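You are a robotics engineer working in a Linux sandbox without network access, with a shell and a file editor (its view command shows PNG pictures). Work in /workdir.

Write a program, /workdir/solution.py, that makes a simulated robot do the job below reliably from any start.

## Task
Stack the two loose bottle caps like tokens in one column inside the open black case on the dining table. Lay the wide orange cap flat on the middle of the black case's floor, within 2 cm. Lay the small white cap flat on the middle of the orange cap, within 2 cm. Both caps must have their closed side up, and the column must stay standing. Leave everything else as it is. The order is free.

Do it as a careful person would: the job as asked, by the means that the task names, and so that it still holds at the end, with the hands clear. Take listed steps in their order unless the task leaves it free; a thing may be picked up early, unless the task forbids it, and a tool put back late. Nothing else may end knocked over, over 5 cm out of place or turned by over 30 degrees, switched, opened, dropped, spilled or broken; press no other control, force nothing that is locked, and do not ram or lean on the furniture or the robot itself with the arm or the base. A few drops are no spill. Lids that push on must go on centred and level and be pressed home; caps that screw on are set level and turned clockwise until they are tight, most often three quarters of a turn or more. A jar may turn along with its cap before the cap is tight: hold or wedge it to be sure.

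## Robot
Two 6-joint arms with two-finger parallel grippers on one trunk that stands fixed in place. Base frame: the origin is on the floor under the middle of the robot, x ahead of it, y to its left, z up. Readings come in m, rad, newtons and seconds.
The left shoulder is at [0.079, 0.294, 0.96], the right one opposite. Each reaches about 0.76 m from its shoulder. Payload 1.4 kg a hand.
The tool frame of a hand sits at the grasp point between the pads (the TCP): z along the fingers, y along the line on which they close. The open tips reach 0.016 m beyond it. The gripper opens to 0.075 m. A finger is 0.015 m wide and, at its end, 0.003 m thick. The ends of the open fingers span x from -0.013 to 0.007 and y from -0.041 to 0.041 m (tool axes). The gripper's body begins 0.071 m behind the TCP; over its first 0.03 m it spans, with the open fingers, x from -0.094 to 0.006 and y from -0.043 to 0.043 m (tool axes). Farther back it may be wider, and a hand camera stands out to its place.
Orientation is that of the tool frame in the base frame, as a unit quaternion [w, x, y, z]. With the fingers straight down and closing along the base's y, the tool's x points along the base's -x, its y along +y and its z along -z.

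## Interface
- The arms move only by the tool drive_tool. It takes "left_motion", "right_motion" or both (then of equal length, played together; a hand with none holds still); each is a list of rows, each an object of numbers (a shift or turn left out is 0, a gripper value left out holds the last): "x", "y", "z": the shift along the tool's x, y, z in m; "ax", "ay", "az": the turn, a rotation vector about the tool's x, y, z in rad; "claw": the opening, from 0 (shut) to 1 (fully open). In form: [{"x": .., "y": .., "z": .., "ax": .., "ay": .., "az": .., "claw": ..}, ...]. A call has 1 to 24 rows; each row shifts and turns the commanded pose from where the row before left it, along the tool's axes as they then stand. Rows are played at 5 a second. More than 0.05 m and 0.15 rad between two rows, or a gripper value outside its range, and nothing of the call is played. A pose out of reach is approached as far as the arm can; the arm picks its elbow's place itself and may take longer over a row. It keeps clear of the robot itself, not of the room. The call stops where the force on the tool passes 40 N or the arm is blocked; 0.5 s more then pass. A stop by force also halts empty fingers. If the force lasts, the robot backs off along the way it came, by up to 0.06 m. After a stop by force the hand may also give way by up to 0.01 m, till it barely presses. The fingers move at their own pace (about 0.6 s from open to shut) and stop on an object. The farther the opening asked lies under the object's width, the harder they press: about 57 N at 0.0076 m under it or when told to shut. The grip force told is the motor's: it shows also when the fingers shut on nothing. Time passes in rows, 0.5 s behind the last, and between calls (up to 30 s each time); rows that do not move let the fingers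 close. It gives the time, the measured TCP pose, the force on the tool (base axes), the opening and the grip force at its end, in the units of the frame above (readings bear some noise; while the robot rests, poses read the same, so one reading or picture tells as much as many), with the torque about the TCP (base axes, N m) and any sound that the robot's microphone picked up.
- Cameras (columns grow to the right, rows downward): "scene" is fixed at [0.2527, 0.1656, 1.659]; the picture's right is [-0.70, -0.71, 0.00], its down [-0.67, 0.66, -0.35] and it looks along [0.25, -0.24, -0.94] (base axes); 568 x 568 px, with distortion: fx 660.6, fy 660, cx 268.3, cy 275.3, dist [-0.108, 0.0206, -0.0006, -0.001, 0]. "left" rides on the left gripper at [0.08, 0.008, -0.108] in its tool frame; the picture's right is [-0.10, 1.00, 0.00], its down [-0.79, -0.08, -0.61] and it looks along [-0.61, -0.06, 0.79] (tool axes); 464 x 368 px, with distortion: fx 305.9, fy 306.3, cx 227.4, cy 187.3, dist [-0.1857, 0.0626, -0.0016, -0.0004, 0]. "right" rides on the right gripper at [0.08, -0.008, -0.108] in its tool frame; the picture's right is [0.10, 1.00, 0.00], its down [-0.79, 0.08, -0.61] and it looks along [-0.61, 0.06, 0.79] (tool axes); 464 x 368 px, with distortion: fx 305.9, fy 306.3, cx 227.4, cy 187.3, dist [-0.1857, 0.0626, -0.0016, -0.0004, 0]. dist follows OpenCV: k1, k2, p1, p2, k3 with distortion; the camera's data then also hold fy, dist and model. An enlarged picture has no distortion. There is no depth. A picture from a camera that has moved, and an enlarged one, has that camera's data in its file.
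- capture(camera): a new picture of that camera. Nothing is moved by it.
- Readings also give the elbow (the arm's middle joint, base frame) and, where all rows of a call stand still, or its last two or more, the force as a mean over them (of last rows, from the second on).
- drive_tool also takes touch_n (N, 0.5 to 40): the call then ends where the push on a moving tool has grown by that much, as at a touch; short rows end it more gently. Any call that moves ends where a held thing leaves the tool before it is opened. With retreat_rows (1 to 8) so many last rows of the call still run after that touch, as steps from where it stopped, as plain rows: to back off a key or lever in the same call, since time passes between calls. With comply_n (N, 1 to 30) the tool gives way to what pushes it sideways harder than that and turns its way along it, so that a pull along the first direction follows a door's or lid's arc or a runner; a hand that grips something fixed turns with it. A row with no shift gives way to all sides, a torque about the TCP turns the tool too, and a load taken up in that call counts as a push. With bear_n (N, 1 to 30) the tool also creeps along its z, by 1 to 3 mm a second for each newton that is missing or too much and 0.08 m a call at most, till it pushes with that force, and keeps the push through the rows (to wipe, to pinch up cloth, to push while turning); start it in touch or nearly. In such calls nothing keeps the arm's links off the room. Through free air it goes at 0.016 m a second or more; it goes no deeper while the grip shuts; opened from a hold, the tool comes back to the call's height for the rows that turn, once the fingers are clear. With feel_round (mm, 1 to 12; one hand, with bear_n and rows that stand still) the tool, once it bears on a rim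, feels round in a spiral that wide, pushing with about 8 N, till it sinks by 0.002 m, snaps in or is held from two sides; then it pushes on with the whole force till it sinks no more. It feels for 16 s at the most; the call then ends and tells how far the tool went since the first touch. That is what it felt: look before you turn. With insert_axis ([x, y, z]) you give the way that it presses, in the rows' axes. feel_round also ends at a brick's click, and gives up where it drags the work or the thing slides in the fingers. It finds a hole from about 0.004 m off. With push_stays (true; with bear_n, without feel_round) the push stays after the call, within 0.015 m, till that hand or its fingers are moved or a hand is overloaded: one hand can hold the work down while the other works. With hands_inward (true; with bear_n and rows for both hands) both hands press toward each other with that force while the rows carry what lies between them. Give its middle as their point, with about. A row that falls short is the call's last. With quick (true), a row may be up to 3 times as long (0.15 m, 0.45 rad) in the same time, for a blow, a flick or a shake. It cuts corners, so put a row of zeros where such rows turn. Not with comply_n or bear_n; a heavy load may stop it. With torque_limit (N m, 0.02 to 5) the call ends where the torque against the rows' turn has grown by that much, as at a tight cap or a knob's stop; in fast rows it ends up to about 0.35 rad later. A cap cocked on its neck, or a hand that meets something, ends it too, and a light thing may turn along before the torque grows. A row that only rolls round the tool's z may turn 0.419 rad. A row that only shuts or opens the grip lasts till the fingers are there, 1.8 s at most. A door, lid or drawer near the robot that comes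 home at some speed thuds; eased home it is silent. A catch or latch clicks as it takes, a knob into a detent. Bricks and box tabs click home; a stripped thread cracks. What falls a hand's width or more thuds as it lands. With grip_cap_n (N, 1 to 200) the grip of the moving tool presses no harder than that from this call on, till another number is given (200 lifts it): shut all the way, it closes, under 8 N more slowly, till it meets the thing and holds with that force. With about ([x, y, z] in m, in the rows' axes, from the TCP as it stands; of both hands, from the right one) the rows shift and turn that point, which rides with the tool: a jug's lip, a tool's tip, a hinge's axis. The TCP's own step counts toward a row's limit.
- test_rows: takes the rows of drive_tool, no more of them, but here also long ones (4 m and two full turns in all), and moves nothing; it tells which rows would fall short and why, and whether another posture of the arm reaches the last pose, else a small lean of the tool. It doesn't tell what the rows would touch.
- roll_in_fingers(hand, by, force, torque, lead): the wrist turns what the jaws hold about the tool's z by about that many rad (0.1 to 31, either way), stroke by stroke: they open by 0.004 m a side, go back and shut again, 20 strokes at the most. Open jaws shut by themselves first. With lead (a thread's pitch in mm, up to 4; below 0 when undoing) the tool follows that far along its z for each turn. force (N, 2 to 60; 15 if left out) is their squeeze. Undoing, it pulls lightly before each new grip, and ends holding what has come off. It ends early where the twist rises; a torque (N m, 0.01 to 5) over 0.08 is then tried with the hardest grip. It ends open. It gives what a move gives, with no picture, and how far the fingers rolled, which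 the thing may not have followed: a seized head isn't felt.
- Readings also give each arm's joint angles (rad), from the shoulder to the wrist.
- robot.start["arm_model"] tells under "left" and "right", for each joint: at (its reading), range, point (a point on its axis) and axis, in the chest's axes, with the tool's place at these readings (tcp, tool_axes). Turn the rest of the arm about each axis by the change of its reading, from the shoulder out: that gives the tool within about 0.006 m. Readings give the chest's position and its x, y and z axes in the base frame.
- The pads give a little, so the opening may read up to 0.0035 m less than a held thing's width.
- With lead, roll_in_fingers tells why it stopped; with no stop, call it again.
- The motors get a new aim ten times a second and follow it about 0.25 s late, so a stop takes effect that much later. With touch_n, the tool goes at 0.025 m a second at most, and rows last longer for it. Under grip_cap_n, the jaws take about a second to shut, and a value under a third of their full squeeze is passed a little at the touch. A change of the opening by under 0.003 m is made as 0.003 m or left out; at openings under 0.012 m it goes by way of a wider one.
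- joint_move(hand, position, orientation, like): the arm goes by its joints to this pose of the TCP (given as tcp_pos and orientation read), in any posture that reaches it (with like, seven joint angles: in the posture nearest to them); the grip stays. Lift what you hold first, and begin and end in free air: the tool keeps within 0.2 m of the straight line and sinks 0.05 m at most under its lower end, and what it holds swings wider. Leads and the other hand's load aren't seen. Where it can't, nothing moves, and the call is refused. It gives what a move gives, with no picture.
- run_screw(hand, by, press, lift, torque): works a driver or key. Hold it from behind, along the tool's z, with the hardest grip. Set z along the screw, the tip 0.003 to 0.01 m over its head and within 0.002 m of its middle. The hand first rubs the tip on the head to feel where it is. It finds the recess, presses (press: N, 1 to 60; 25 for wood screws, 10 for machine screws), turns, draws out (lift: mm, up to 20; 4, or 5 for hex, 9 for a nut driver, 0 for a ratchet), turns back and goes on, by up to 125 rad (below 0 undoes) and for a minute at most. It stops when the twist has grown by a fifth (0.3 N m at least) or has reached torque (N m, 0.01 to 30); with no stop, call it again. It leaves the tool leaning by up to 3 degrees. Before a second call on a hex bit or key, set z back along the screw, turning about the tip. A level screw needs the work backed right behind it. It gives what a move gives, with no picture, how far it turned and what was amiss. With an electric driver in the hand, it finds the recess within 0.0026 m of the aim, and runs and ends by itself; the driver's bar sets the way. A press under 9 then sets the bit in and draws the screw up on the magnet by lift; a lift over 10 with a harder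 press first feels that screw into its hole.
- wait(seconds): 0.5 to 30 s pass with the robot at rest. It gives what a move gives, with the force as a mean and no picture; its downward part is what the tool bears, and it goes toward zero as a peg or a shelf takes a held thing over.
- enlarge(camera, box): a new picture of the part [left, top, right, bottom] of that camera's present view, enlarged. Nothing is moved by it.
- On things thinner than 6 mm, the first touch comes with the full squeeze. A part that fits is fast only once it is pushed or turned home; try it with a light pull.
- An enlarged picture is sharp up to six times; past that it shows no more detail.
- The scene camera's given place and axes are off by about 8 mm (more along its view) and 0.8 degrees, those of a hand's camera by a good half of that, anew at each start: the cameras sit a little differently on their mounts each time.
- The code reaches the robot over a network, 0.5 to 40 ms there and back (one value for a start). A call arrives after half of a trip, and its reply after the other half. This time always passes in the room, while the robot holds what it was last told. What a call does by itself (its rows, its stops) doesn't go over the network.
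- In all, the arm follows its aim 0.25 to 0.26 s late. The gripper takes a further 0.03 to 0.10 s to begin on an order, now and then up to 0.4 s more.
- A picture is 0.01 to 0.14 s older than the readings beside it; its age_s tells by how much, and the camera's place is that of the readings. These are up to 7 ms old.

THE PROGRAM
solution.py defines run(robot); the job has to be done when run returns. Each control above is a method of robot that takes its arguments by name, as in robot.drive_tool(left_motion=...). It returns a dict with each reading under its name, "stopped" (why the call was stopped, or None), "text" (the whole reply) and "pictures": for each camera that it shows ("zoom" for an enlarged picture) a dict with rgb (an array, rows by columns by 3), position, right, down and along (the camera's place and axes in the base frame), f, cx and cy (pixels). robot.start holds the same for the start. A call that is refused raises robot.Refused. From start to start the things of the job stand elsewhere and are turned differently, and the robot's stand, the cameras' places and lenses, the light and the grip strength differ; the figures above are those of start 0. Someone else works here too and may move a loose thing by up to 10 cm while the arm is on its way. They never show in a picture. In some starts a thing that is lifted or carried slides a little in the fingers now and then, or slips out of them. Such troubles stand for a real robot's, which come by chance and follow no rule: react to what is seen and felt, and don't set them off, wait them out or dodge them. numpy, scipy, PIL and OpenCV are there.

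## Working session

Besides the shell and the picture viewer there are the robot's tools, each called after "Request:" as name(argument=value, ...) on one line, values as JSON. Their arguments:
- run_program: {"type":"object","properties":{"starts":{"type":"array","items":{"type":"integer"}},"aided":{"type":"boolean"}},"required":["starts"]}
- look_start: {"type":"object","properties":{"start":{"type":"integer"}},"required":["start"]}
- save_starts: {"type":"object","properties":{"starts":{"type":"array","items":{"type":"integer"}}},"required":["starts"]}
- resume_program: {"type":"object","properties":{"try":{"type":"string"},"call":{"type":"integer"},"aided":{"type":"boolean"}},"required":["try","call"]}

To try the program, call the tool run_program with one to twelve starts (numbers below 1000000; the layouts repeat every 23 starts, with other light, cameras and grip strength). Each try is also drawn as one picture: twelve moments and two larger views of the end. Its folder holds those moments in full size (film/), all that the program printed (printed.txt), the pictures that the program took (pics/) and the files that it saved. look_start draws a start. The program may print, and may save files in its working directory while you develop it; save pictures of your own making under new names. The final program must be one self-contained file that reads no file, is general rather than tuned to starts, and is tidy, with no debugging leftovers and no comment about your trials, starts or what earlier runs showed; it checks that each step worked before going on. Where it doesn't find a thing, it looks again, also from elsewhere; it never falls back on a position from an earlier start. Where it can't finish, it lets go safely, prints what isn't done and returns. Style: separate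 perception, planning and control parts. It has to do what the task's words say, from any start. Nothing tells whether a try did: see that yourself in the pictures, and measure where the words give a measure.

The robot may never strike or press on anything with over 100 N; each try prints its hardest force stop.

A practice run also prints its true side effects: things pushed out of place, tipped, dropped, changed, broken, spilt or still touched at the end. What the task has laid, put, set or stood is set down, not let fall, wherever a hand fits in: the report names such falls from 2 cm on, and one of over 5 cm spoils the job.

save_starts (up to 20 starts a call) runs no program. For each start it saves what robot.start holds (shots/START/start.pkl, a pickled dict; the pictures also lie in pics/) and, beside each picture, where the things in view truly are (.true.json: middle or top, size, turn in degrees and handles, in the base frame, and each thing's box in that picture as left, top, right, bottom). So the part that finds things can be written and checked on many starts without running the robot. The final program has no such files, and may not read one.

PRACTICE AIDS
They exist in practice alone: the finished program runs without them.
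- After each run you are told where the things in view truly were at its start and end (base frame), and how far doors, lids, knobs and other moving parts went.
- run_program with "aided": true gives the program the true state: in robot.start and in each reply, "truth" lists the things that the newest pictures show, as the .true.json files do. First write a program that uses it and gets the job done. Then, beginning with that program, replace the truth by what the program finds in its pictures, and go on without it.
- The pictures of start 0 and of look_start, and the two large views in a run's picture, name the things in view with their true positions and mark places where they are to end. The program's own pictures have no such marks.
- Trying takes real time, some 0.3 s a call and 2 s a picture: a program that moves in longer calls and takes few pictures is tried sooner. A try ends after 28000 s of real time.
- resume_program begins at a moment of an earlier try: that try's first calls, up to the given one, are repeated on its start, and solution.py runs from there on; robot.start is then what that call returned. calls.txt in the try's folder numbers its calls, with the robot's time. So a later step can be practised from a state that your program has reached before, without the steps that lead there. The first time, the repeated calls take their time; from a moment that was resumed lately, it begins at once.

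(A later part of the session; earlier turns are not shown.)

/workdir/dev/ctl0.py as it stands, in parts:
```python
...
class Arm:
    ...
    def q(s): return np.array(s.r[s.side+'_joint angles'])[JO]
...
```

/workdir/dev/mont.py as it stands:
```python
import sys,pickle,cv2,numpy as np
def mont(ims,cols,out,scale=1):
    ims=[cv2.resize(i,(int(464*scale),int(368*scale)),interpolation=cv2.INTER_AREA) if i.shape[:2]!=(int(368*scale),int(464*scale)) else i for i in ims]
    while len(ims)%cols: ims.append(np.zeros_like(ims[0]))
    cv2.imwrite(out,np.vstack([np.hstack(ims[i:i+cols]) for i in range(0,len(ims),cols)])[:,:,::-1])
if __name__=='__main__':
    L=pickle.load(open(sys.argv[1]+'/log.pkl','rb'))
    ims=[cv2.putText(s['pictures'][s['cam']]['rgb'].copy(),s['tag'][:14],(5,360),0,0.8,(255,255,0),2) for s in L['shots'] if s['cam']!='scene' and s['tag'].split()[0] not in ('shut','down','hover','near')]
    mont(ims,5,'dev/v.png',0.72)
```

Request:
run_program(starts=[1,2,3,4,6,7,8,9,10,12,14,18], aided=true)

```text
start 1: the program ran to its end; ended at 73 s after 85 calls; force stops 0; side effects: none; picture: runs/009_start1/film.png
truly, at the start (base frame, m): detergent bottle cap middle [0.361, 0.063, 0.77], turned -45.0 degrees; black case top [0.654, -0.051, 0.764], turned -146.0 degrees; lotion bottle cap middle [0.432, 0.134, 0.769], turned -45.0 degrees; aa battery middle [0.312, 0.155, 0.767], turned -45.0 degrees; overshoe pouch middle [0.554, 0.378, 0.769], turned -105.0 degrees; plastic carrier bag middle [0.347, 0.564, 0.806]
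truly, at the end (base frame, m): detergent bottle cap middle [0.658, -0.05, 0.774], turned -74.0 degrees; black case top [0.654, -0.051, 0.764], turned -146.0 degrees; lotion bottle cap middle [0.662, -0.049, 0.793], turned -76.0 degrees; plastic carrier bag middle [0.347, 0.564, 0.806]; kitchen scale tare button middle [0.396, -0.742, 0.869], slid to -0.0 (shut 0.0, open 0.002); overshoe pouch middle [0.554, 0.378, 0.769], turned -105.0 degrees; kitchen scale middle [0.495, -0.763, 0.859], turned -135.0 degrees; aa battery middle [0.312, 0.155, 0.767], turned -45.0 degrees; striped dish sponge middle [0.595, 0.578, 0.779]; shower cap sachet middle [0.59, 0.601, 0.77], turned -71.0 degrees; dust mask sachet middle [0.618, 0.523, 0.763], turned -63.0 degrees
truly, parts that move: kitchen scale tare button slides from 0 (shut) to 2 (open) mm: -0 at the start, -0 to -0 on the way, -0 at the end

start 2: the program ran to its end; ended at 73 s after 83 calls; force stops 0; side effects: none; picture: runs/009_start2/film.png
truly, at the start (base frame, m): detergent bottle cap middle [0.448, 0.047, 0.77], turned -45.0 degrees; black case top [0.646, -0.092, 0.764], turned -113.0 degrees; lotion bottle cap middle [0.518, 0.118, 0.769], turned -45.0 degrees; aa battery middle [0.398, 0.139, 0.767], turned -45.0 degrees; storage case middle [0.646, -0.092, 0.779], turned -113.0 degrees; plastic carrier bag middle [0.524, 0.457, 0.806]
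truly, at the end (base frame, m): detergent bottle cap middle [0.652, -0.096, 0.774], turned -66.0 degrees; black case top [0.649, -0.097, 0.764], turned -113.0 degrees; lotion bottle cap middle [0.654, -0.099, 0.793], turned -67.0 degrees; plastic carrier bag middle [0.524, 0.457, 0.806]; aa battery middle [0.398, 0.139, 0.767], turned -45.0 degrees

start 3: the program ran to its end; ended at 71 s after 85 calls; force stops 0; side effects: none; picture: runs/009_start3/film.png
truly, at the start (base frame, m): detergent bottle cap middle [0.375, 0.049, 0.77], turned -45.0 degrees; black case top [0.573, -0.061, 0.764], turned 157.0 degrees; lotion bottle cap middle [0.445, 0.12, 0.769], turned -45.0 degrees; aa battery middle [0.325, 0.141, 0.767], turned -45.0 degrees; plastic carrier bag middle [0.524, 0.387, 0.806]; storage case middle [0.573, -0.061, 0.779], turned 157.0 degrees; overshoe pouch middle [0.731, 0.201, 0.769], turned -105.0 degrees
truly, at the end (base frame, m): detergent bottle cap middle [0.577, -0.057, 0.774], turned -72.0 degrees; black case top [0.573, -0.061, 0.764], turned 157.0 degrees; lotion bottle cap middle [0.577, -0.057, 0.793], turned -73.0 degrees; plastic carrier bag middle [0.524, 0.387, 0.806]; aa battery middle [0.325, 0.141, 0.767], turned -45.0 degrees

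start 4: the program ran to its end; ended at 74 s after 87 calls; force stops 0; side effects: none; picture: runs/009_start4/film.png
truly, at the start (base frame, m): detergent bottle cap middle [0.291, 0.133, 0.77], turned -45.0 degrees; black case top [0.52, -0.073, 0.764], turned 132.0 degrees; lotion bottle cap middle [0.362, 0.204, 0.769], turned -45.0 degrees; aa battery middle [0.242, 0.225, 0.767], turned -45.0 degrees; plastic carrier bag middle [0.524, 0.387, 0.806]; storage case middle [0.52, -0.073, 0.779], turned 132.0 degrees; overshoe pouch middle [0.731, 0.201, 0.769], turned -105.0 degrees
truly, at the end (base frame, m): detergent bottle cap middle [0.526, -0.07, 0.774], turned -81.0 degrees; black case top [0.52, -0.073, 0.764], turned 132.0 degrees; lotion bottle cap middle [0.526, -0.072, 0.793], turned -78.0 degrees; plastic carrier bag middle [0.524, 0.386, 0.805]; aa battery middle [0.242, 0.225, 0.767], turned -45.0 degrees

start 6: the program ran to its end; ended at 72 s after 80 calls; force stops 0; side effects: none; picture: runs/009_start6/film.png
truly, at the start (base frame, m): detergent bottle cap middle [0.439, 0.043, 0.77], turned -45.0 degrees; black case top [0.544, -0.131, 0.764], turned 67.0 degrees; lotion bottle cap middle [0.51, 0.114, 0.769], turned -45.0 degrees; aa battery middle [0.39, 0.135, 0.767], turned -45.0 degrees; storage case middle [0.544, -0.131, 0.779], turned 67.0 degrees; plastic carrier bag middle [0.524, 0.387, 0.806]
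truly, at the end (base frame, m): detergent bottle cap middle [0.552, -0.132, 0.774], turned -63.0 degrees; black case top [0.544, -0.131, 0.764], turned 67.0 degrees; lotion bottle cap middle [0.551, -0.132, 0.793], turned -65.0 degrees; plastic carrier bag middle [0.524, 0.387, 0.806]; aa battery middle [0.39, 0.135, 0.767], turned -45.0 degrees

start 7: the program ran to its end; ended at 77 s after 85 calls; force stops 0; side effects: none; picture: runs/009_start7/film.png
truly, at the start (base frame, m): detergent bottle cap middle [0.46, -0.035, 0.77], turned -45.0 degrees; black case top [0.662, -0.208, 0.764], turned -93.0 degrees; lotion bottle cap middle [0.53, 0.035, 0.769], turned -45.0 degrees; aa battery middle [0.41, 0.056, 0.767], turned -45.0 degrees
truly, at the end (base frame, m): detergent bottle cap middle [0.666, -0.209, 0.774], turned -72.0 degrees; black case top [0.662, -0.208, 0.764], turned -93.0 degrees; lotion bottle cap middle [0.666, -0.207, 0.793], turned -71.0 degrees; plastic carrier bag middle [0.524, 0.387, 0.806]

start 8: the program ran to its end; ended at 40 s after 47 calls; force stops 0; side effects: none; picture: runs/009_start8/film.png
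truly, at the start (base frame, m): detergent bottle cap middle [0.453, -0.014, 0.77], turned -45.0 degrees; black case top [0.681, -0.077, 0.764], turned -93.0 degrees; lotion bottle cap middle [0.523, 0.057, 0.769], turned -45.0 degrees; aa battery middle [0.403, 0.078, 0.767], turned -45.0 degrees; plastic carrier bag middle [0.595, 0.387, 0.806]
truly, at the end (base frame, m): detergent bottle cap middle [0.684, -0.073, 0.774], turned -61.0 degrees; black case top [0.681, -0.076, 0.764], turned -93.0 degrees; lotion bottle cap middle [0.523, 0.057, 0.769], turned -45.0 degrees; plastic carrier bag middle [0.595, 0.387, 0.806]

start 9: the program ran to its end; ended at 71 s after 82 calls; force stops 0; side effects: none; picture: runs/009_start9/film.png
truly, at the start (base frame, m): detergent bottle cap middle [0.487, -0.063, 0.77], turned -45.0 degrees; black case top [0.625, -0.092, 0.764], turned -139.0 degrees; lotion bottle cap middle [0.558, 0.008, 0.769], turned -45.0 degrees; aa battery middle [0.438, 0.029, 0.767], turned -45.0 degrees; storage case middle [0.625, -0.092, 0.779], turned -139.0 degrees; plastic carrier bag middle [0.489, 0.422, 0.806]; overshoe pouch middle [0.695, 0.237, 0.769], turned -105.0 degrees
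truly, at the end (base frame, m): detergent bottle cap middle [0.63, -0.089, 0.774], turned -60.0 degrees; black case top [0.625, -0.092, 0.764], turned -139.0 degrees; lotion bottle cap middle [0.63, -0.091, 0.793], turned -59.0 degrees; plastic carrier bag middle [0.489, 0.422, 0.806]

start 10: the program ran to its end; ended at 71 s after 83 calls; force stops 0; side effects: none; picture: runs/009_start10/film.png
truly, at the start (base frame, m): detergent bottle cap middle [0.302, 0.122, 0.77], turned -45.0 degrees; black case top [0.586, -0.013, 0.764], turned -57.0 degrees; lotion bottle cap middle [0.373, 0.193, 0.769], turned -45.0 degrees; aa battery middle [0.253, 0.214, 0.767], turned -45.0 degrees; plastic carrier bag middle [0.524, 0.387, 0.806]; storage case middle [0.586, -0.013, 0.779], turned -57.0 degrees; overshoe pouch middle [0.73, 0.202, 0.769], turned -105.0 degrees; striped dish sponge middle [0.772, 0.401, 0.779]
truly, at the end (base frame, m): detergent bottle cap middle [0.59, -0.003, 0.774], turned -77.0 degrees; black case top [0.585, -0.006, 0.764], turned -57.0 degrees; lotion bottle cap middle [0.59, -0.003, 0.793], turned -76.0 degrees; plastic carrier bag middle [0.524, 0.387, 0.805]; aa battery middle [0.253, 0.214, 0.767], turned -45.0 degrees

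start 12: the program ran to its end; ended at 32 s after 32 calls; force stops 0; side effects: none; picture: runs/009_start12/film.png
truly, at the start (base frame, m): detergent bottle cap middle [0.347, 0.219, 0.77], turned -45.0 degrees; black case top [0.612, 0.11, 0.764], turned 153.0 degrees; lotion bottle cap middle [0.418, 0.289, 0.769], turned -45.0 degrees; aa battery middle [0.298, 0.31, 0.767], turned -45.0 degrees; plastic carrier bag middle [0.595, 0.458, 0.806]; storage case middle [0.612, 0.11, 0.779], turned 153.0 degrees
truly, at the end (base frame, m): detergent bottle cap middle [0.347, 0.219, 0.77], turned -45.0 degrees; black case top [0.612, 0.11, 0.764], turned 153.0 degrees; lotion bottle cap middle [0.418, 0.289, 0.769], turned -45.0 degrees; aa battery middle [0.298, 0.31, 0.767], turned -45.0 degrees; plastic carrier bag middle [0.595, 0.458, 0.806]

start 14: the program ran to its end; ended at 79 s after 89 calls; force stops 0; side effects: none; picture: runs/009_start14/film.png
truly, at the start (base frame, m): detergent bottle cap middle [0.528, 0.061, 0.77], turned -45.0 degrees; black case top [0.631, -0.011, 0.764], turned -143.0 degrees; lotion bottle cap middle [0.598, 0.132, 0.769], turned -45.0 degrees; aa battery middle [0.478, 0.153, 0.767], turned -45.0 degrees; plastic carrier bag middle [0.595, 0.387, 0.806]; storage case middle [0.631, -0.011, 0.779], turned -143.0 degrees
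truly, at the end (base frame, m): detergent bottle cap middle [0.638, -0.012, 0.774], turned -54.0 degrees; black case top [0.631, -0.011, 0.764], turned -143.0 degrees; lotion bottle cap middle [0.636, -0.011, 0.793], turned -55.0 degrees; plastic carrier bag middle [0.595, 0.386, 0.804]

start 18: the program ran to its end; ended at 68 s after 74 calls; force stops 0; side effects: none; picture: runs/009_start18/film.png
truly, at the start (base frame, m): detergent bottle cap middle [0.275, 0.149, 0.77], turned -45.0 degrees; black case top [0.504, -0.053, 0.764], turned 90.0 degrees; lotion bottle cap middle [0.346, 0.22, 0.769], turned -45.0 degrees; plastic carrier bag middle [0.489, 0.422, 0.806]; aa battery middle [0.226, 0.241, 0.767], turned -45.0 degrees; storage case middle [0.504, -0.053, 0.779], turned 90.0 degrees; overshoe pouch middle [0.695, 0.237, 0.769], turned -105.0 degrees
truly, at the end (base frame, m): detergent bottle cap middle [0.503, -0.048, 0.774], turned -81.0 degrees; black case top [0.502, -0.047, 0.764], turned 89.0 degrees; lotion bottle cap middle [0.346, 0.22, 0.769], turned -45.0 degrees; plastic carrier bag middle [0.489, 0.422, 0.806]; aa battery middle [0.226, 0.241, 0.767], turned -45.0 degrees
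```

```bash
cd /workdir; grep -E 'PLAN|MOVED|LOST|STOP|FAIL' runs/009_*/out.txt | cut -c10-200; for s in 12 18; do echo == $s; tail -22 runs/009_start$s/out.txt | cut -c1-170; done
```

```text
start1/out.txt:PLAN detergent bottle cap right 42 [0.361 0.063 0.76 ] [ 0.654 -0.051  0.764]
start1/out.txt:PLAN lotion bottle cap right 44 [0.432 0.134 0.76 ] [ 0.658 -0.05   0.784]
start10/out.txt:PLAN detergent bottle cap right 31 [0.302 0.122 0.76 ] [ 0.586 -0.013  0.764]
start10/out.txt:PLAN lotion bottle cap right 33 [0.373 0.193 0.76 ] [ 0.589 -0.008  0.784]
start12/out.txt:PLAN detergent bottle cap left 28 [0.347 0.219 0.76 ] [0.612 0.11  0.764]
start12/out.txt:STOP None ["left hand out of reach, approached as far as the arm can: row 6 (row 6: the arm would meet the robot's body; short by 0.021 m and 0.07 rad)"]
start12/out.txt:STOP None ["left hand out of reach, approached as far as the arm can: row 1 (row 1: the arm would meet the robot's body; short by 0.033 m and 0.087 rad)"]
start12/out.txt:STOP None ["left hand out of reach, approached as far as the arm can: row 1 (row 1: the arm would meet the robot's body; short by 0.031 m and 0.07 rad)"]
start12/out.txt:STOP None ["left hand out of reach, approached as far as the arm can: row 1 (row 1: the arm would meet the robot's body; short by 0.035 m and 0.07 rad)"]
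start12/out.txt:STOP None ["left hand out of reach, approached as far as the arm can: row 1 (row 1: the arm would meet the robot's body; short by 0.034 m and 0.07 rad)"]
start12/out.txt:STOP None ["left hand out of reach, approached as far as the arm can: row 1 (row 1: the arm would meet the robot's body; short by 0.035 m and 0.07 rad)"]
start12/out.txt:STOP None ["left hand out of reach, approached as far as the arm can: row 1 (row 1: the arm would meet the robot's body; short by 0.038 m and 0.07 rad)"]
start12/out.txt:STOP None ["left hand out of reach, approached as far as the arm can: row 1 (row 1: the arm would meet the robot's body; short by 0.037 m and 0.07 rad)"]
start12/out.txt:STOP None ["left hand out of reach, approached as far as the arm can: row 1 (row 1: the arm would meet the robot's body; short by 0.038 m and 0.07 rad)"]
start12/out.txt:STOP None ["left hand out of reach, approached as far as the arm can: row 1 (row 1: the arm would meet the robot's body; short by 0.037 m and 0.07 rad)"]
start12/out.txt:STOP None ["left hand out of reach, approached as far as the arm can: row 1 (row 1: the arm would meet the robot's body; short by 0.019 m and 0.035 rad)"]
start12/out.txt:LOST
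start14/out.txt:PLAN detergent bottle cap right 41 [0.528 0.061 0.76 ] [ 0.631 -0.011  0.764]
start14/out.txt:PLAN lotion bottle cap left 45 [0.598 0.132 0.76 ] [ 0.634 -0.01   0.784]
start18/out.txt:PLAN detergent bottle cap right 20 [0.275 0.149 0.76 ] [ 0.504 -0.053  0.764]
start18/out.txt:PLAN lotion bottle cap left 24 [0.346 0.22  0.76 ] [ 0.503 -0.048  0.784]
start18/out.txt:STOP None ["left hand out of reach, approached as far as the arm can: row 6 (row 6: the arm would meet the robot's body; short by 0.011 m and 0.035 rad)"]
start18/out.txt:STOP None ["left hand out of reach, approached as far as the arm can: row 1 (row 1: the arm would meet the robot's body; short by 0.04 m and 0.087 rad)"]
start18/out.txt:STOP None ["left hand out of reach, approached as far as the arm can: row 1 (row 1: the arm would meet the robot's body; short by 0.041 m and 0.07 rad)"]
start18/out.txt:STOP None ["left hand out of reach, approached as far as the arm can: row 1 (row 1: the arm would meet the robot's body; short by 0.039 m and 0.07 rad)"]
start18/out.txt:STOP None ["left hand out of reach, approached as far as the arm can: row 1 (row 1: the arm would meet the robot's body; short by 0.04 m and 0.07 rad)"]
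start18/out.txt:STOP None ["left hand out of reach, approached as far as the arm can: row 1 (row 1: the arm would meet the robot's body; short by 0.037 m and 0.07 rad)"]
start18/out.txt:STOP None ["left hand out of reach, approached as far as the arm can: row 1 (row 1: the arm would meet the robot's body; short by 0.036 m and 0.052 rad)"]
start18/out.txt:STOP None ["left hand out of reach, approached as far as the arm can: row 1 (row 1: the arm would meet the robot's body; short by 0.037 m and 0.052 rad)"]
start18/out.txt:STOP None ["left hand out of reach, approached as far as the arm can: row 1 (row 1: the arm would meet the robot's body; short by 0.036 m and 0.052 rad)"]
start18/out.txt:STOP None ["left hand out of reach, approached as far as the arm can: row 1 (row 1: the arm would meet the robot's body; short by 0.037 m and 0.052 rad)"]
start18/out.txt:STOP None ["left hand out of reach, approached as far as the arm can: row 1 (row 1: the arm would meet the robot's body; short by 0.02 m and 0.035 rad)"]
start18/out.txt:STOP None ["left hand out of reach, approached as far as the arm can: row 1 (row 1: the arm would meet the robot's body; short by 0.024 m and 0.052 rad)"]
start18/out.txt:LOST
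start2/out.txt:PLAN detergent bottle cap right 36 [0.448 0.047 0.76 ] [ 0.646 -0.092  0.764]
start2/out.txt:PLAN lotion bottle cap right 38 [0.518 0.118 0.76 ] [ 0.65  -0.095  0.784]
start3/out.txt:PLAN detergent bottle cap right 23 [0.375 0.049 0.76 ] [ 0.573 -0.061  0.764]
start3/out.txt:PLAN lotion bottle cap right 25 [0.445 0.12  0.76 ] [ 0.574 -0.058  0.784]
start4/out.txt:PLAN detergent bottle cap right 20 [0.291 0.133 0.76 ] [ 0.52  -0.073  0.764]
start4/out.txt:PLAN lotion bottle cap right 28 [0.362 0.204 0.76 ] [ 0.521 -0.072  0.784]
start6/out.txt:PLAN detergent bottle cap right 20 [0.439 0.043 0.76 ] [ 0.544 -0.131  0.764]
start6/out.txt:PLAN lotion bottle cap right 34 [0.51  0.114 0.76 ] [ 0.546 -0.133  0.784]
start7/out.txt:PLAN detergent bottle cap right 33 [ 0.46  -0.035  0.76 ] [ 0.662 -0.208  0.764]
start7/out.txt:PLAN lotion bottle cap right 35 [0.53  0.035 0.76 ] [ 0.664 -0.209  0.784]
start8/out.txt:PLAN detergent bottle cap right 46 [ 0.453 -0.014  0.76 ] [ 0.681 -0.077  0.764]
start8/out.txt:PLAN lotion bottle cap right 48 [0.523 0.057 0.76 ] [ 0.684 -0.073  0.784]
start9/out.txt:PLAN detergent bottle cap right 32 [ 0.487 -0.063  0.76 ] [ 0.625 -0.092  0.764]
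start9/out.txt:PLAN lotion bottle cap right 34 [0.558 0.008 0.76 ] [ 0.63  -0.089  0.784]
== 12
STOP None ["left hand out of reach, approached as far as the arm can: row 1 (row 1: the arm would meet the robot's body; short by 0.034 m and 0.07 rad)"]
STOP None ["left hand out of reach, approached as far as the arm can: row 1 (row 1: the arm would meet the robot's body; short by 0.035 m and 0.07 rad)"]
left t 11.1 go [0.3422 0.2204 0.81  ] [[-95.6, 124.3, 131.0], [-95.6, 124.2, 130.9], [-95.6, 124.2, 130.9], [-95.6, 124.2, 130.9]] [1.0, 1.9, 2.1] 0.0749
STOP None ["left hand out of reach, approached as far as the arm can: row 1 (row 1: the arm would meet the robot's body; short by 0.038 m and 0.07 rad)"]
STOP None ["left hand out of reach, approached as far as the arm can: row 1 (row 1: the arm would meet the robot's body; short by 0.037 m and 0.07 rad)"]
STOP None ["left hand out of reach, approached as far as the arm can: row 1 (row 1: the arm would meet the robot's body; short by 0.038 m and 0.07 rad)"]
STOP None ["left hand out of reach, approached as far as the arm can: row 1 (row 1: the arm would meet the robot's body; short by 0.037 m and 0.07 rad)"]
left t 14.0 go [0.3422 0.2204 0.78  ] [[-95.7, 124.2, 160.8], [-95.7, 124.2, 160.8], [-95.7, 124.2, 160.8], [-95.7, 124.1, 160.7]] [1.7, 1.7, 1.8] 0.0749
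grip 0.0 0.0 None
cap [0.347 0.219 0.77 ] tcp [0.2464 0.3442 0.9404]
STOP None ["left hand out of reach, approached as far as the arm can: row 1 (row 1: the arm would meet the robot's body; short by 0.019 m and 0.035 rad)"]
left t 20.5 go [0.3422 0.2204 0.83  ] [[-95.8, 123.8, 110.4]] [0.9, 0.8, 0.1] 0.0
cap [0.347 0.219 0.77 ] tcp [0.2464 0.3442 0.9404]
left t 23.9 go [0.4938 0.1507 0.835 ] [[3.2, -1.3, -1.6]] [-7.7, 2.7, 0.6] 0.0
cap [0.347 0.219 0.77 ] tcp [0.497  0.1494 0.8334]
left t 25.0 go [0.5505 0.1311 0.835 ] [[1.6, 1.0, 1.5]] [-9.4, 2.4, -0.5] 0.0
cap [0.347 0.219 0.77 ] tcp [0.5521 0.1321 0.8365]
left t 26.9 go [0.6073 0.1116 0.835 ] [[1.4, -3.2, 4.5], [0.6, 3.0, -1.7]] [11.8, -3.6, -0.6] 0.0
cap [0.347 0.219 0.77 ] tcp [0.6079 0.1146 0.8333]
LOST
grip 0.0746 0.1 None
left t 31.8 go [0.2739 0.4804 1.    ] [[-4.3, -5.6, -8.2]] [0.5, -1.6, -2.8] 0.0746
== 18
STOP None ["left hand out of reach, approached as far as the arm can: row 1 (row 1: the arm would meet the robot's body; short by 0.037 m and 0.07 rad)"]
left t 45.6 go [0.3412 0.2213 0.81  ] [[-97.6, 114.3, 128.9], [-97.6, 114.3, 128.9], [-97.6, 114.3, 128.9], [-97.6, 114.3, 128.9]] [0.6, 0.8, 1.0] 0.0749
STOP None ["left hand out of reach, approached as far as the arm can: row 1 (row 1: the arm would meet the robot's body; short by 0.036 m and 0.052 rad)"]
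STOP None ["left hand out of reach, approached as far as the arm can: row 1 (row 1: the arm would meet the robot's body; short by 0.037 m and 0.052 rad)"]
STOP None ["left hand out of reach, approached as far as the arm can: row 1 (row 1: the arm would meet the robot's body; short by 0.036 m and 0.052 rad)"]
STOP None ["left hand out of reach, approached as far as the arm can: row 1 (row 1: the arm would meet the robot's body; short by 0.037 m and 0.052 rad)"]
left t 48.5 go [0.3412 0.2213 0.78  ] [[-97.6, 114.3, 158.8], [-97.6, 114.3, 158.8], [-97.6, 114.3, 158.8], [-97.6, 114.3, 158.8]] [0.5, 0.7, -0.2] 0.0749
grip 0.0004 0.1 None
cap [0.346 0.22  0.769] tcp [0.2435 0.336  0.9386]
STOP None ["left hand out of reach, approached as far as the arm can: row 1 (row 1: the arm would meet the robot's body; short by 0.02 m and 0.035 rad)"]
left t 54.9 go [0.3412 0.2213 0.83  ] [[-97.7, 114.7, 108.6]] [1.0, -0.6, 0.4] 0.0004
cap [0.346 0.22  0.769] tcp [0.2435 0.336  0.9386]
STOP None ["left hand out of reach, approached as far as the arm can: row 1 (row 1: the arm would meet the robot's body; short by 0.024 m and 0.052 rad)"]
left t 55.6 go [0.4047 0.0292 0.835 ] [[-161.2, 306.8, 103.6]] [0.9, -0.8, 0.9] 0.0004
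cap [0.346 0.22  0.769] tcp [0.2435 0.336  0.9386]
left t 59.6 go [ 0.4519 -0.0079  0.835 ] [[0.4, -2.1, 0.3]] [-7.5, 7.1, -0.5] 0.0004
cap [0.346 0.22  0.769] tcp [ 0.4523 -0.01    0.8353]
left t 61.4 go [ 0.4991 -0.0449  0.835 ] [[-1.3, 2.1, 2.7], [0.8, -0.5, 0.0]] [-7.4, 5.5, -0.8] 0.0004
cap [0.346 0.22  0.769] tcp [ 0.4999 -0.0454  0.835 ]
LOST
grip 0.0749 0.1 None
left t 67.5 go [0.2742 0.4803 1.    ] [[-0.7, 3.1, 0.6]] [-2.9, -3.8, -3.8] 0.0749
```

```bash
cd /workdir; python3 - <<'E'
import pickle,numpy as np,glob
np.set_printoptions(precision=0,suppress=True,linewidth=200)
def truth(r,name):
    for t in r['truth']:
        if t['name']==name: return np.array(t.get('centre',t.get('top')))
for d in sorted(glob.glob('runs/009_*')):
    L=pickle.load(open(d+'/log.pkl','rb')); c0=truth(L['start'],'black case'); out=[]
    last={}
    for s in L['shots']:
        for n in ('black case','detergent bottle cap','lotion bottle cap'):
            c=truth(s,n)
            if c is None: continue
            if n=='black case' and n in last and np.linalg.norm(c-last[n])>0.0015: out.append(('CASE',s['tag'][:12],(c-last[n])*1000))
            if n!='black case' and s['tag'].startswith('shut '+n): out.append(('shut',(c-last[n])*1000))
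            last[n]=c
        for n in ('detergent bottle cap','lotion bottle cap'):
            if s['tag'] in('shut '+n,'lifted '+n,'above '+n,'down '+n) and truth(s,n) is not None: out.append((s['tag'][:2],(truth(s,n)-s[s['cam']+'_tcp_pos'])*1000,[t['tilt'] for t in s['truth'] if t['name']==n][0]))
    print(d[9:],' '.join(' '.join(str(x) for x in o)+';' for o in out))
E
grep -B1 -A12 'lowXX' runs/009_start10/out.txt; sed -n 12,32p runs/009_start10/out.txt | cut -c1-160
```

```text
right t 20.3 go [ 0.4763 -0.0729  0.835 ] [[-0.6, -0.9, 5.7]] [-4.5, -1.7, -0.8] 0.0442
cap [ 0.484 -0.076  0.829] tcp [ 0.4757 -0.0738  0.8407]
right t 21.4 go [ 0.5289 -0.0441  0.835 ] [[0.5, 0.2, 3.7]] [-8.0, -4.5, -0.7] 0.0442
cap [ 0.537 -0.045  0.827] tcp [ 0.5294 -0.0439  0.8387]
right t 23.3 go [ 0.5816 -0.0154  0.835 ] [[-0.4, 2.1, -0.6], [-0.3, -1.1, -0.3]] [-6.6, -3.9, 0.1] 0.0442
cap [ 0.588 -0.017  0.822] tcp [ 0.5813 -0.0165  0.8347]
right t 24.5 go [ 0.5793 -0.0125  0.7987] [[-1.0, 1.0, -0.2]] [6.7, 4.5, 1.2] 0.0442
cap [ 0.586 -0.016  0.785] tcp [ 0.5783 -0.0115  0.7985]
8 [-1.1  1.3  9.6] [1.4, 0.3, 0.3] [ 0.586 -0.015  0.783]
4 [-1.7  1.   3.5] [-3.6, -3.0, 1.8] [ 0.586 -0.016  0.777]
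0 [-0.6  1.9  1.3] [0.1, 0.7, 0.7] [ 0.587 -0.015  0.775]
-4 [2.6 2.6 1.2] [9.6, 4.1, 4.7] [ 0.59  -0.013  0.775]
-8 [3.8 4.6 0.5] [7.2, 3.4, 4.0] [ 0.591 -0.012  0.775]
cap [ 0.591 -0.012  0.775] tcp [ 0.5831 -0.0079  0.7872]
relief [3.8 4.5 1.4]
grip 0.0583 0.0 None
open [4.7 3.8 1.7]
right t 31.6 go [ 0.5617 -0.0221  0.85  ] [[-5.3, -4.6, -13.6]] [8.9, 4.4, -0.6] 0.0583
grip 0.075 0.0 None
right t 34.5 go [ 0.4476 -0.0843  0.92  ] [[0.9, 4.5, 3.9]] [6.3, 2.2, 1.2] 0.075
right t 37.4 go [ 0.2741 -0.4804  1.    ] [[-3.7, 0.2, -2.3]] [-3.1, 3.2, -4.0] 0.075Traceback (most recent call last):
  File "<stdin>", line 17, in <module>
KeyError: 'right_tcp_pos'
```

```bash
cd /workdir; python3 - <<'E'
import pickle,numpy as np,glob
np.set_printoptions(precision=0,suppress=True,linewidth=200)
def truth(r,name):
    for t in r['truth']:
        if t['name']==name: return np.array(t.get('centre',t.get('top')))
for d in sorted(glob.glob('runs/009_*')):
    L=pickle.load(open(d+'/log.pkl','rb')); out=[]
    last={}
    for s in L['shots']:
        for n in ('black case','detergent bottle cap','lotion bottle cap'):
            c=truth(s,n)
            if c is None: continue
            if n=='black case' and n in last and np.linalg.norm(c-last[n])>0.0015: out.append(('CASE',s['tag'][:12],(c-last[n])*1000))
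            if n!='black case' and s['tag'].startswith('shut '+n): out.append(('shut',(c-last[n])*1000))
            last[n]=c
    print(d[9:],' '.join(' '.join(str(x) for x in o)+';' for o in out))
print(s.keys())
E
python3 - <<'E'
import sys; sys.path.insert(0,'/workdir/dev')
from mont import *
ims=[]
for r in (10,18,2):
    L=pickle.load(open(f'/workdir/runs/009_start{r}/log.pkl','rb'))
    ims+=[cv2.putText((255*(s['pictures'][s['cam']]['rgb']/255)**0.6).astype(np.uint8),f"{r} "+s['tag'][:8],(5,360),0,0.8,(255,255,0),2) for s in L['shots'] if s['tag'][:8] in ('low dete','down det','open det','left det')]
mont(ims,4,'/workdir/dev/v.png',0.8)
E
```

```text
start1 shut [-8.  8.  0.]; shut [-9.  8.  0.];
start10 shut [3. 0. 1.]; CASE down deterge [3. 1. 0.]; CASE open deterge [-3.  5.  0.]; shut [0. 0. 0.];
start12 shut [0. 0. 0.];
start14 shut [-8. 10.  0.]; shut [-1. -3.  0.];
start18 shut [ 2. -1.  0.]; CASE open deterge [-2.  6.  0.]; shut [0. 0. 0.];
start2 shut [ 6. -6.  0.]; CASE open deterge [ 3. -5.  0.]; shut [ 8. -9.  0.];
start3 shut [-5.  6.  0.]; shut [-5.  5.  0.];
start4 shut [-2.  1.  0.]; shut [-6.  4.  0.];
start6 shut [0. 0. 0.]; shut [ 1. -1.  0.];
start7 shut [-3.  4.  0.]; shut [0. 1. 0.];
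start8 shut [ 3. -5.  0.];
start9 shut [ 1. -1.  0.]; shut [ 1. -1.  0.];
dict_keys(['stopped', 'text', 'taken', 'truth', 'pictures', 'tag', 'cam'])
```

View /workdir/dev/v.png

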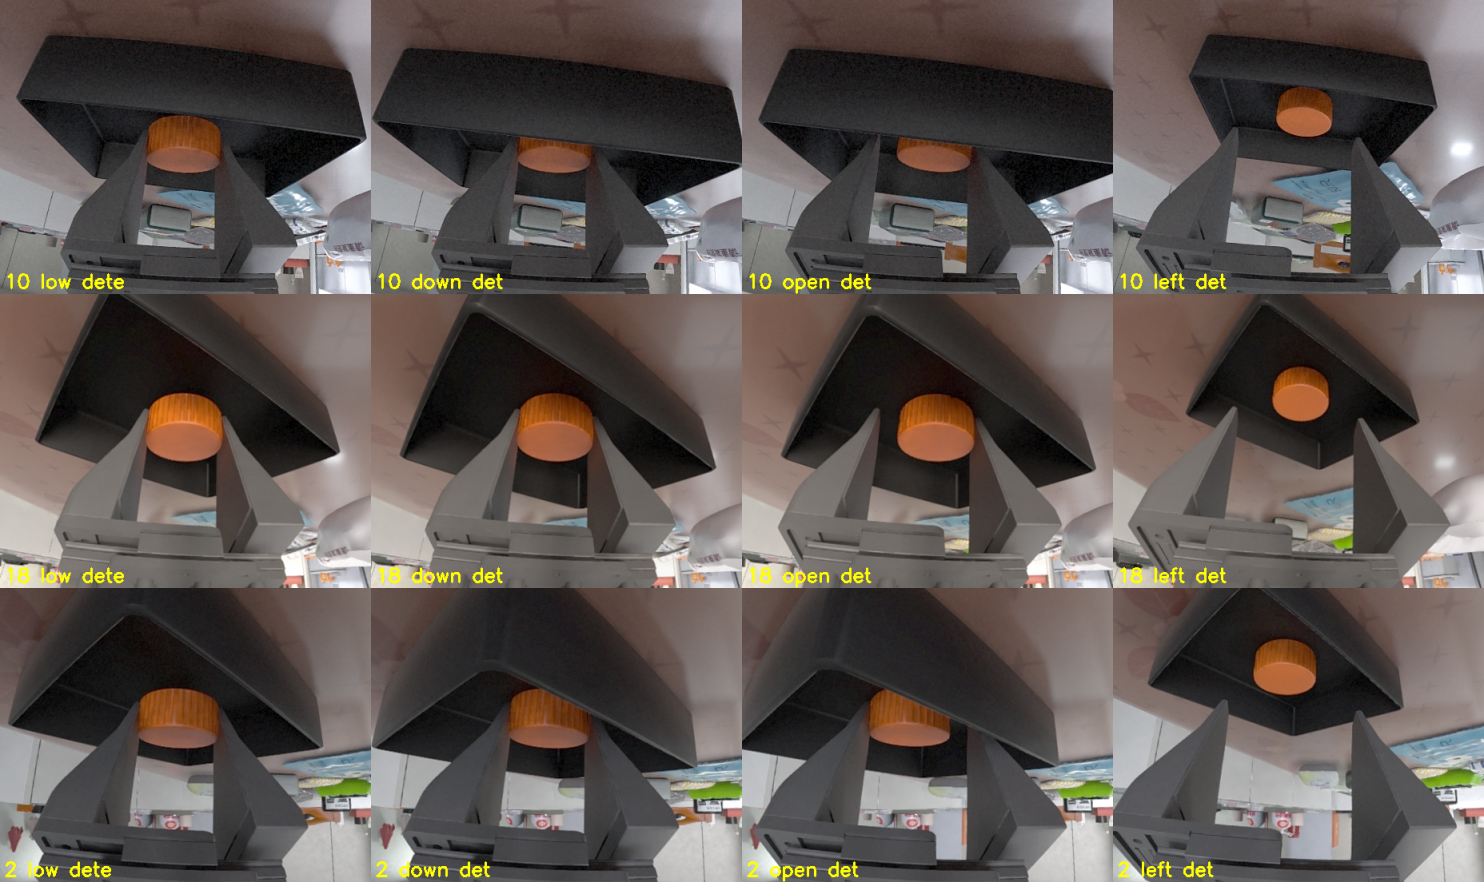

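```bash
cd /workdir; cat > src/a_head.py <<'E'
"""Stack two bottle caps, closed side up, in the middle of an open black case.

The scene camera tells roughly where things are.  Each hand then steers by its
own camera, in which its fingers, the cap and the target are measured together,
so that the errors of the arm's readings drop out.  After every transfer the
table is surveyed anew, and the next step follows from what is seen.

Parts: geometry, perception, planning, control, job.  Units: m, rad, N.
"""
from dataclasses import dataclass, replace

import cv2
import numpy as np
from scipy.spatial.transform import Rotation

# =============================================================================
# Geometry
# =============================================================================

UP = np.array([0.0, 0.0, 1.0])
TABLE_Z = 0.76
CASE_FLOOR = 0.004          # the case's floor above its underside
FULL_GAP = 0.075            # the gripper's widest opening


def turn(vector):
    """The rotation matrix of a rotation vector."""
    return cv2.Rodrigues(np.asarray(vector, float))[0]


def turn_vector(matrix):
    return Rotation.from_matrix(matrix).as_rotvec()


def turn_between(start, end):
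    """The shortest rotation vector that takes one unit vector to another."""
    axis = np.cross(start, end)
    sine = np.linalg.norm(axis)
    return axis * np.arctan2(sine, start @ end) / sine if sine > 1e-9 else np.zeros(3)


def level(heading):
    """The level unit vector of a heading."""
    return np.array([np.cos(heading), np.sin(heading), 0.0])


def at_height(point, z):
    return np.array([point[0], point[1], z])


def level_distance(a, b):
    return float(np.hypot(a[0] - b[0], a[1] - b[1]))


@dataclass(frozen=True, eq=False)
class Pose:
    """A frame: its origin, and its axes as the columns of a matrix."""
    origin: np.ndarray
    axes: np.ndarray

    def outward(self, points):
        """From this frame's coordinates to those around it."""
        return np.asarray(points) @ self.axes.T + self.origin

    def inward(self, points):
        return (np.asarray(points) - self.origin) @ self.axes

    def carrying(self, other):
        """A pose given in this frame, in the coordinates around it."""
        return Pose(self.outward(other.origin), self.axes @ other.axes)

    def seeing(self, other):
        """A pose given in the coordinates around this frame, in this frame."""
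        return Pose(self.inward(other.origin), self.axes.T @ other.axes)

    def shifted(self, shift):
        return Pose(self.origin + shift, self.axes)

    def turned(self, vector, about=None):
        about = self.origin if about is None else about
        rotation = turn(vector)
        return Pose(about + rotation @ (self.origin - about), rotation @ self.axes)

    @property
    def tilt(self):
        """The angle between the frame's z and the vertical."""
        return float(np.arccos(np.clip(self.axes[2, 2], -1.0, 1.0)))


def upright(point, yaw=0.0):
    return Pose(np.asarray(point, float), turn(UP * yaw))


@dataclass(frozen=True, eq=False)
class Shape:
    """A convex prism; its frame sits in the middle of its underside."""
    name: str
    footprint: np.ndarray
    height: float

    @property
    def corners(self):
        return np.vstack([np.c_[self.footprint, np.full(len(self.footprint), z)]
                          for z in (0.0, self.height)])

    @property
    def radius(self):
        return float(np.linalg.norm(self.footprint, axis=1).max())


def disc(name, diameter, height):
    angles = np.linspace(0, 2 * np.pi, 40, endpoint=False)
    return Shape(name, diameter / 2 * np.c_[np.cos(angles), np.sin(angles)], height)


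def box(name, length, width, height):
    signs = np.array([[1, 1], [-1, 1], [-1, -1], [1, -1]])
    return Shape(name, signs * [length / 2, width / 2], height)


ORANGE = disc("orange cap", 0.045, 0.020)
WHITE = disc("white cap", 0.029, 0.018)
CASE = box("black case", 0.153, 0.123, 0.0375)
E
cat > dev/fing.py <<'E'
import sys,pickle
exec(open('src/a_head.py').read())
L=pickle.load(open('runs/004_start0/log.pkl','rb'))
s=pickle.load(open('shots/0/start.pkl','rb'))
def tp(r,h):
    w,x,y,z=r[h+'_orientation']; return Pose(np.array(r[h+'_tcp_pos']),Rotation.from_quat([x,y,z,w]).as_matrix())
np.set_printoptions(precision=4,suppress=True)
for h in ('left','right'):
    M=[]
    for i in range(40):
        s=pickle.load(open(f'shots/{i}/start.pkl','rb')); p=s['pictures'][h]
        m=tp(s,h).seeing(Pose(p['position'],np.c_[p['right'],p['down'],p['along']])); M.append(np.r_[m.origin,m.axes.T.ravel()])
    print(h,np.mean(M,0),np.std(M,0).max())
z=[r['pictures']['zoom'] for r in L if 'zoom' in r['pictures']][2:]
print({k:v for k,v in z[0].items() if k!='rgb'})
big=[cv2.resize((255*(q['rgb']/255.)**0.6).astype(np.uint8),None,fx=2,fy=2,interpolation=cv2.INTER_CUBIC) for q in (z[1],z[2])]
cv2.imwrite('dev/v.png',np.hstack(big)[:,:,::-1])
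E
python3 dev/fing.py
```

```text
left [ 0.0798  0.0079 -0.1079 -0.0974  0.9952  0.0001 -0.7871 -0.077  -0.612
 -0.6091 -0.0597  0.7909] 0.0012973925760089043
right [ 0.0799 -0.0079 -0.1071  0.0972  0.9953  0.0001 -0.787   0.0769 -0.6121
 -0.6092  0.0594  0.7907] 0.0012661210083859085
{'position': array([ 0.3247, -0.096 ,  1.0641]), 'right': array([-0.4282,  0.9036,  0.0023]), 'down': array([0.7099, 0.3349, 0.6195]), 'along': array([ 0.5591,  0.2669, -0.7849]), 'f': 648.9, 'cx': 237.3, 'cy': 157.8, 'age_s': 0.106}
```

View /workdir/dev/v.png

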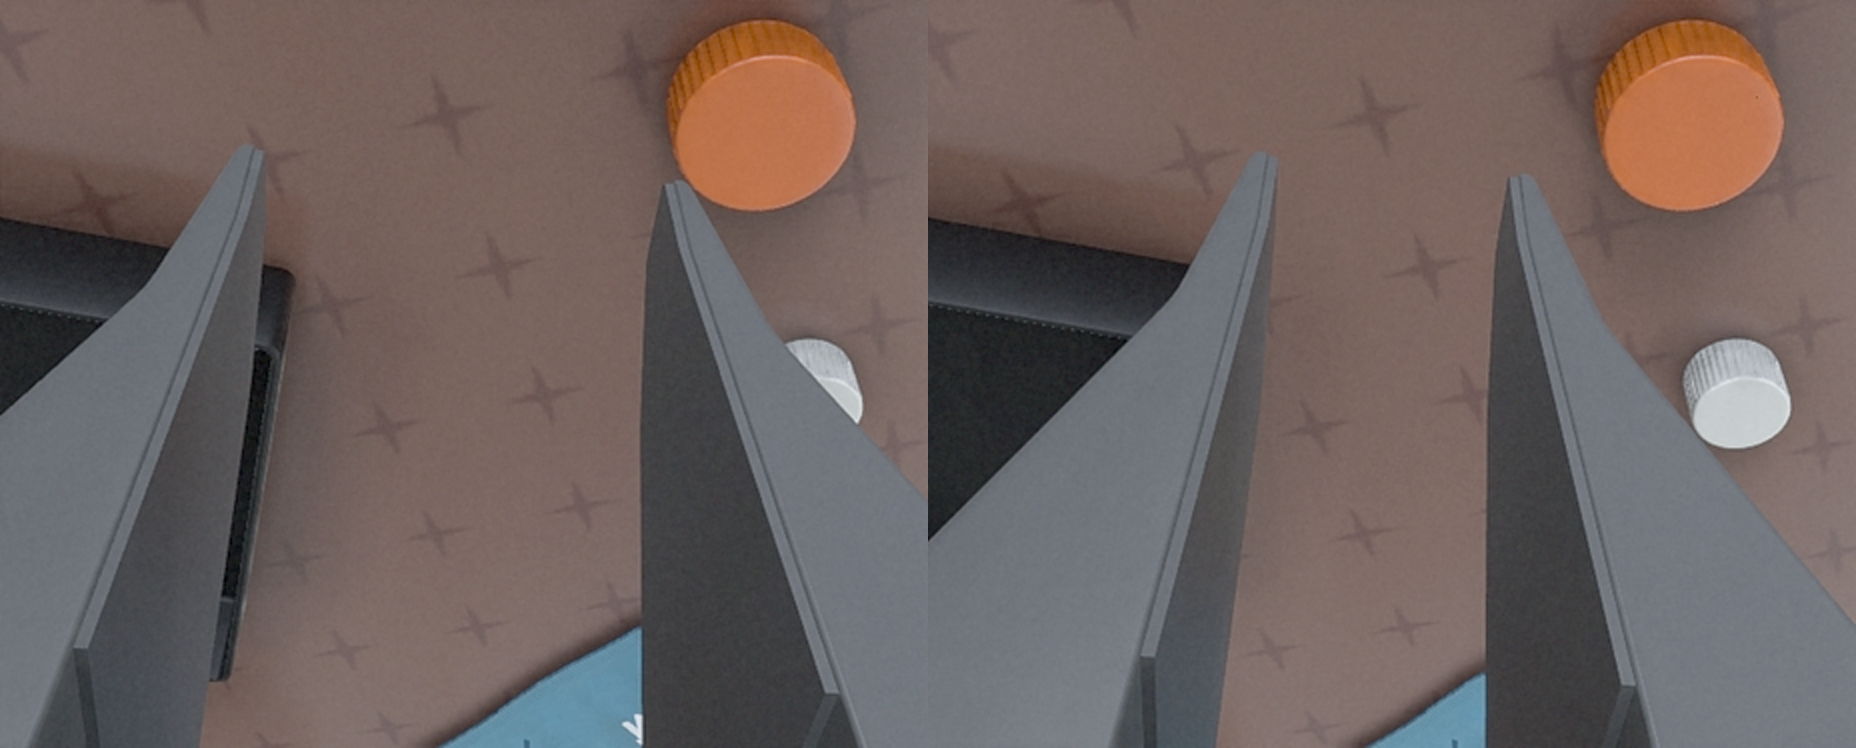

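```bash
cd /workdir; cat >> dev/fing.py <<'E'
from scipy.optimize import least_squares
ax=np.array([[0.0972,0.9953,0],[-0.787,0.0769,-0.6121],[-0.6092,0.0594,0.7907]]).T
q=z[1]
def proj(P,o): c=(P-o)@ax; return np.array([q['f']*c[0]/c[2]+q['cx'],q['f']*c[1]/c[2]+q['cy']])
obs={'tip_in':[(263,151),(665,185),(349,159),(580,178)],'tip_out':[(241,146),(686,181),(326,153),(602,175)],'kink_out':[(147,287),(772,331),(250,293),(680,328)],'kink_in':[(265,233),(646,268),(347,243),(566,262)],'pad_end':[(92,649),(824,693),(227,657),(692,686)]}
gs=[(-1,.045),(1,.045),(-1,.02625),(1,.02625)]
def res(v):
    o=np.array([0.08,-0.008+v[0],-0.1075]); r=[]
    for i,(k,px) in enumerate(obs.items()):
        x,y,zz=v[1+3*i:4+3*i]
        for (s,g),p in zip(gs,px): r+=list(proj(np.array([x,s*(g/2+y),zz]),o)-((np.array(p)+.5)/2-.5))
    return r
r=least_squares(res,np.zeros(16)); print(r.x[0],dict(zip(obs,r.x[1:].reshape(-1,3))),np.abs(r.fun).max())
E
python3 dev/fing.py | tail -1
```

```text
0.0016492621185636878 {'tip_in': array([ 0.0047, -0.0001,  0.017 ]), 'tip_out': array([0.0043, 0.0026, 0.0186]), 'kink_out': array([ 0.0053,  0.0073, -0.0097]), 'kink_in': array([-0.0062, -0.0003,  0.0164]), 'pad_end': array([ 0.006 ,  0.0029, -0.0516])} 1.6053469608604587
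```

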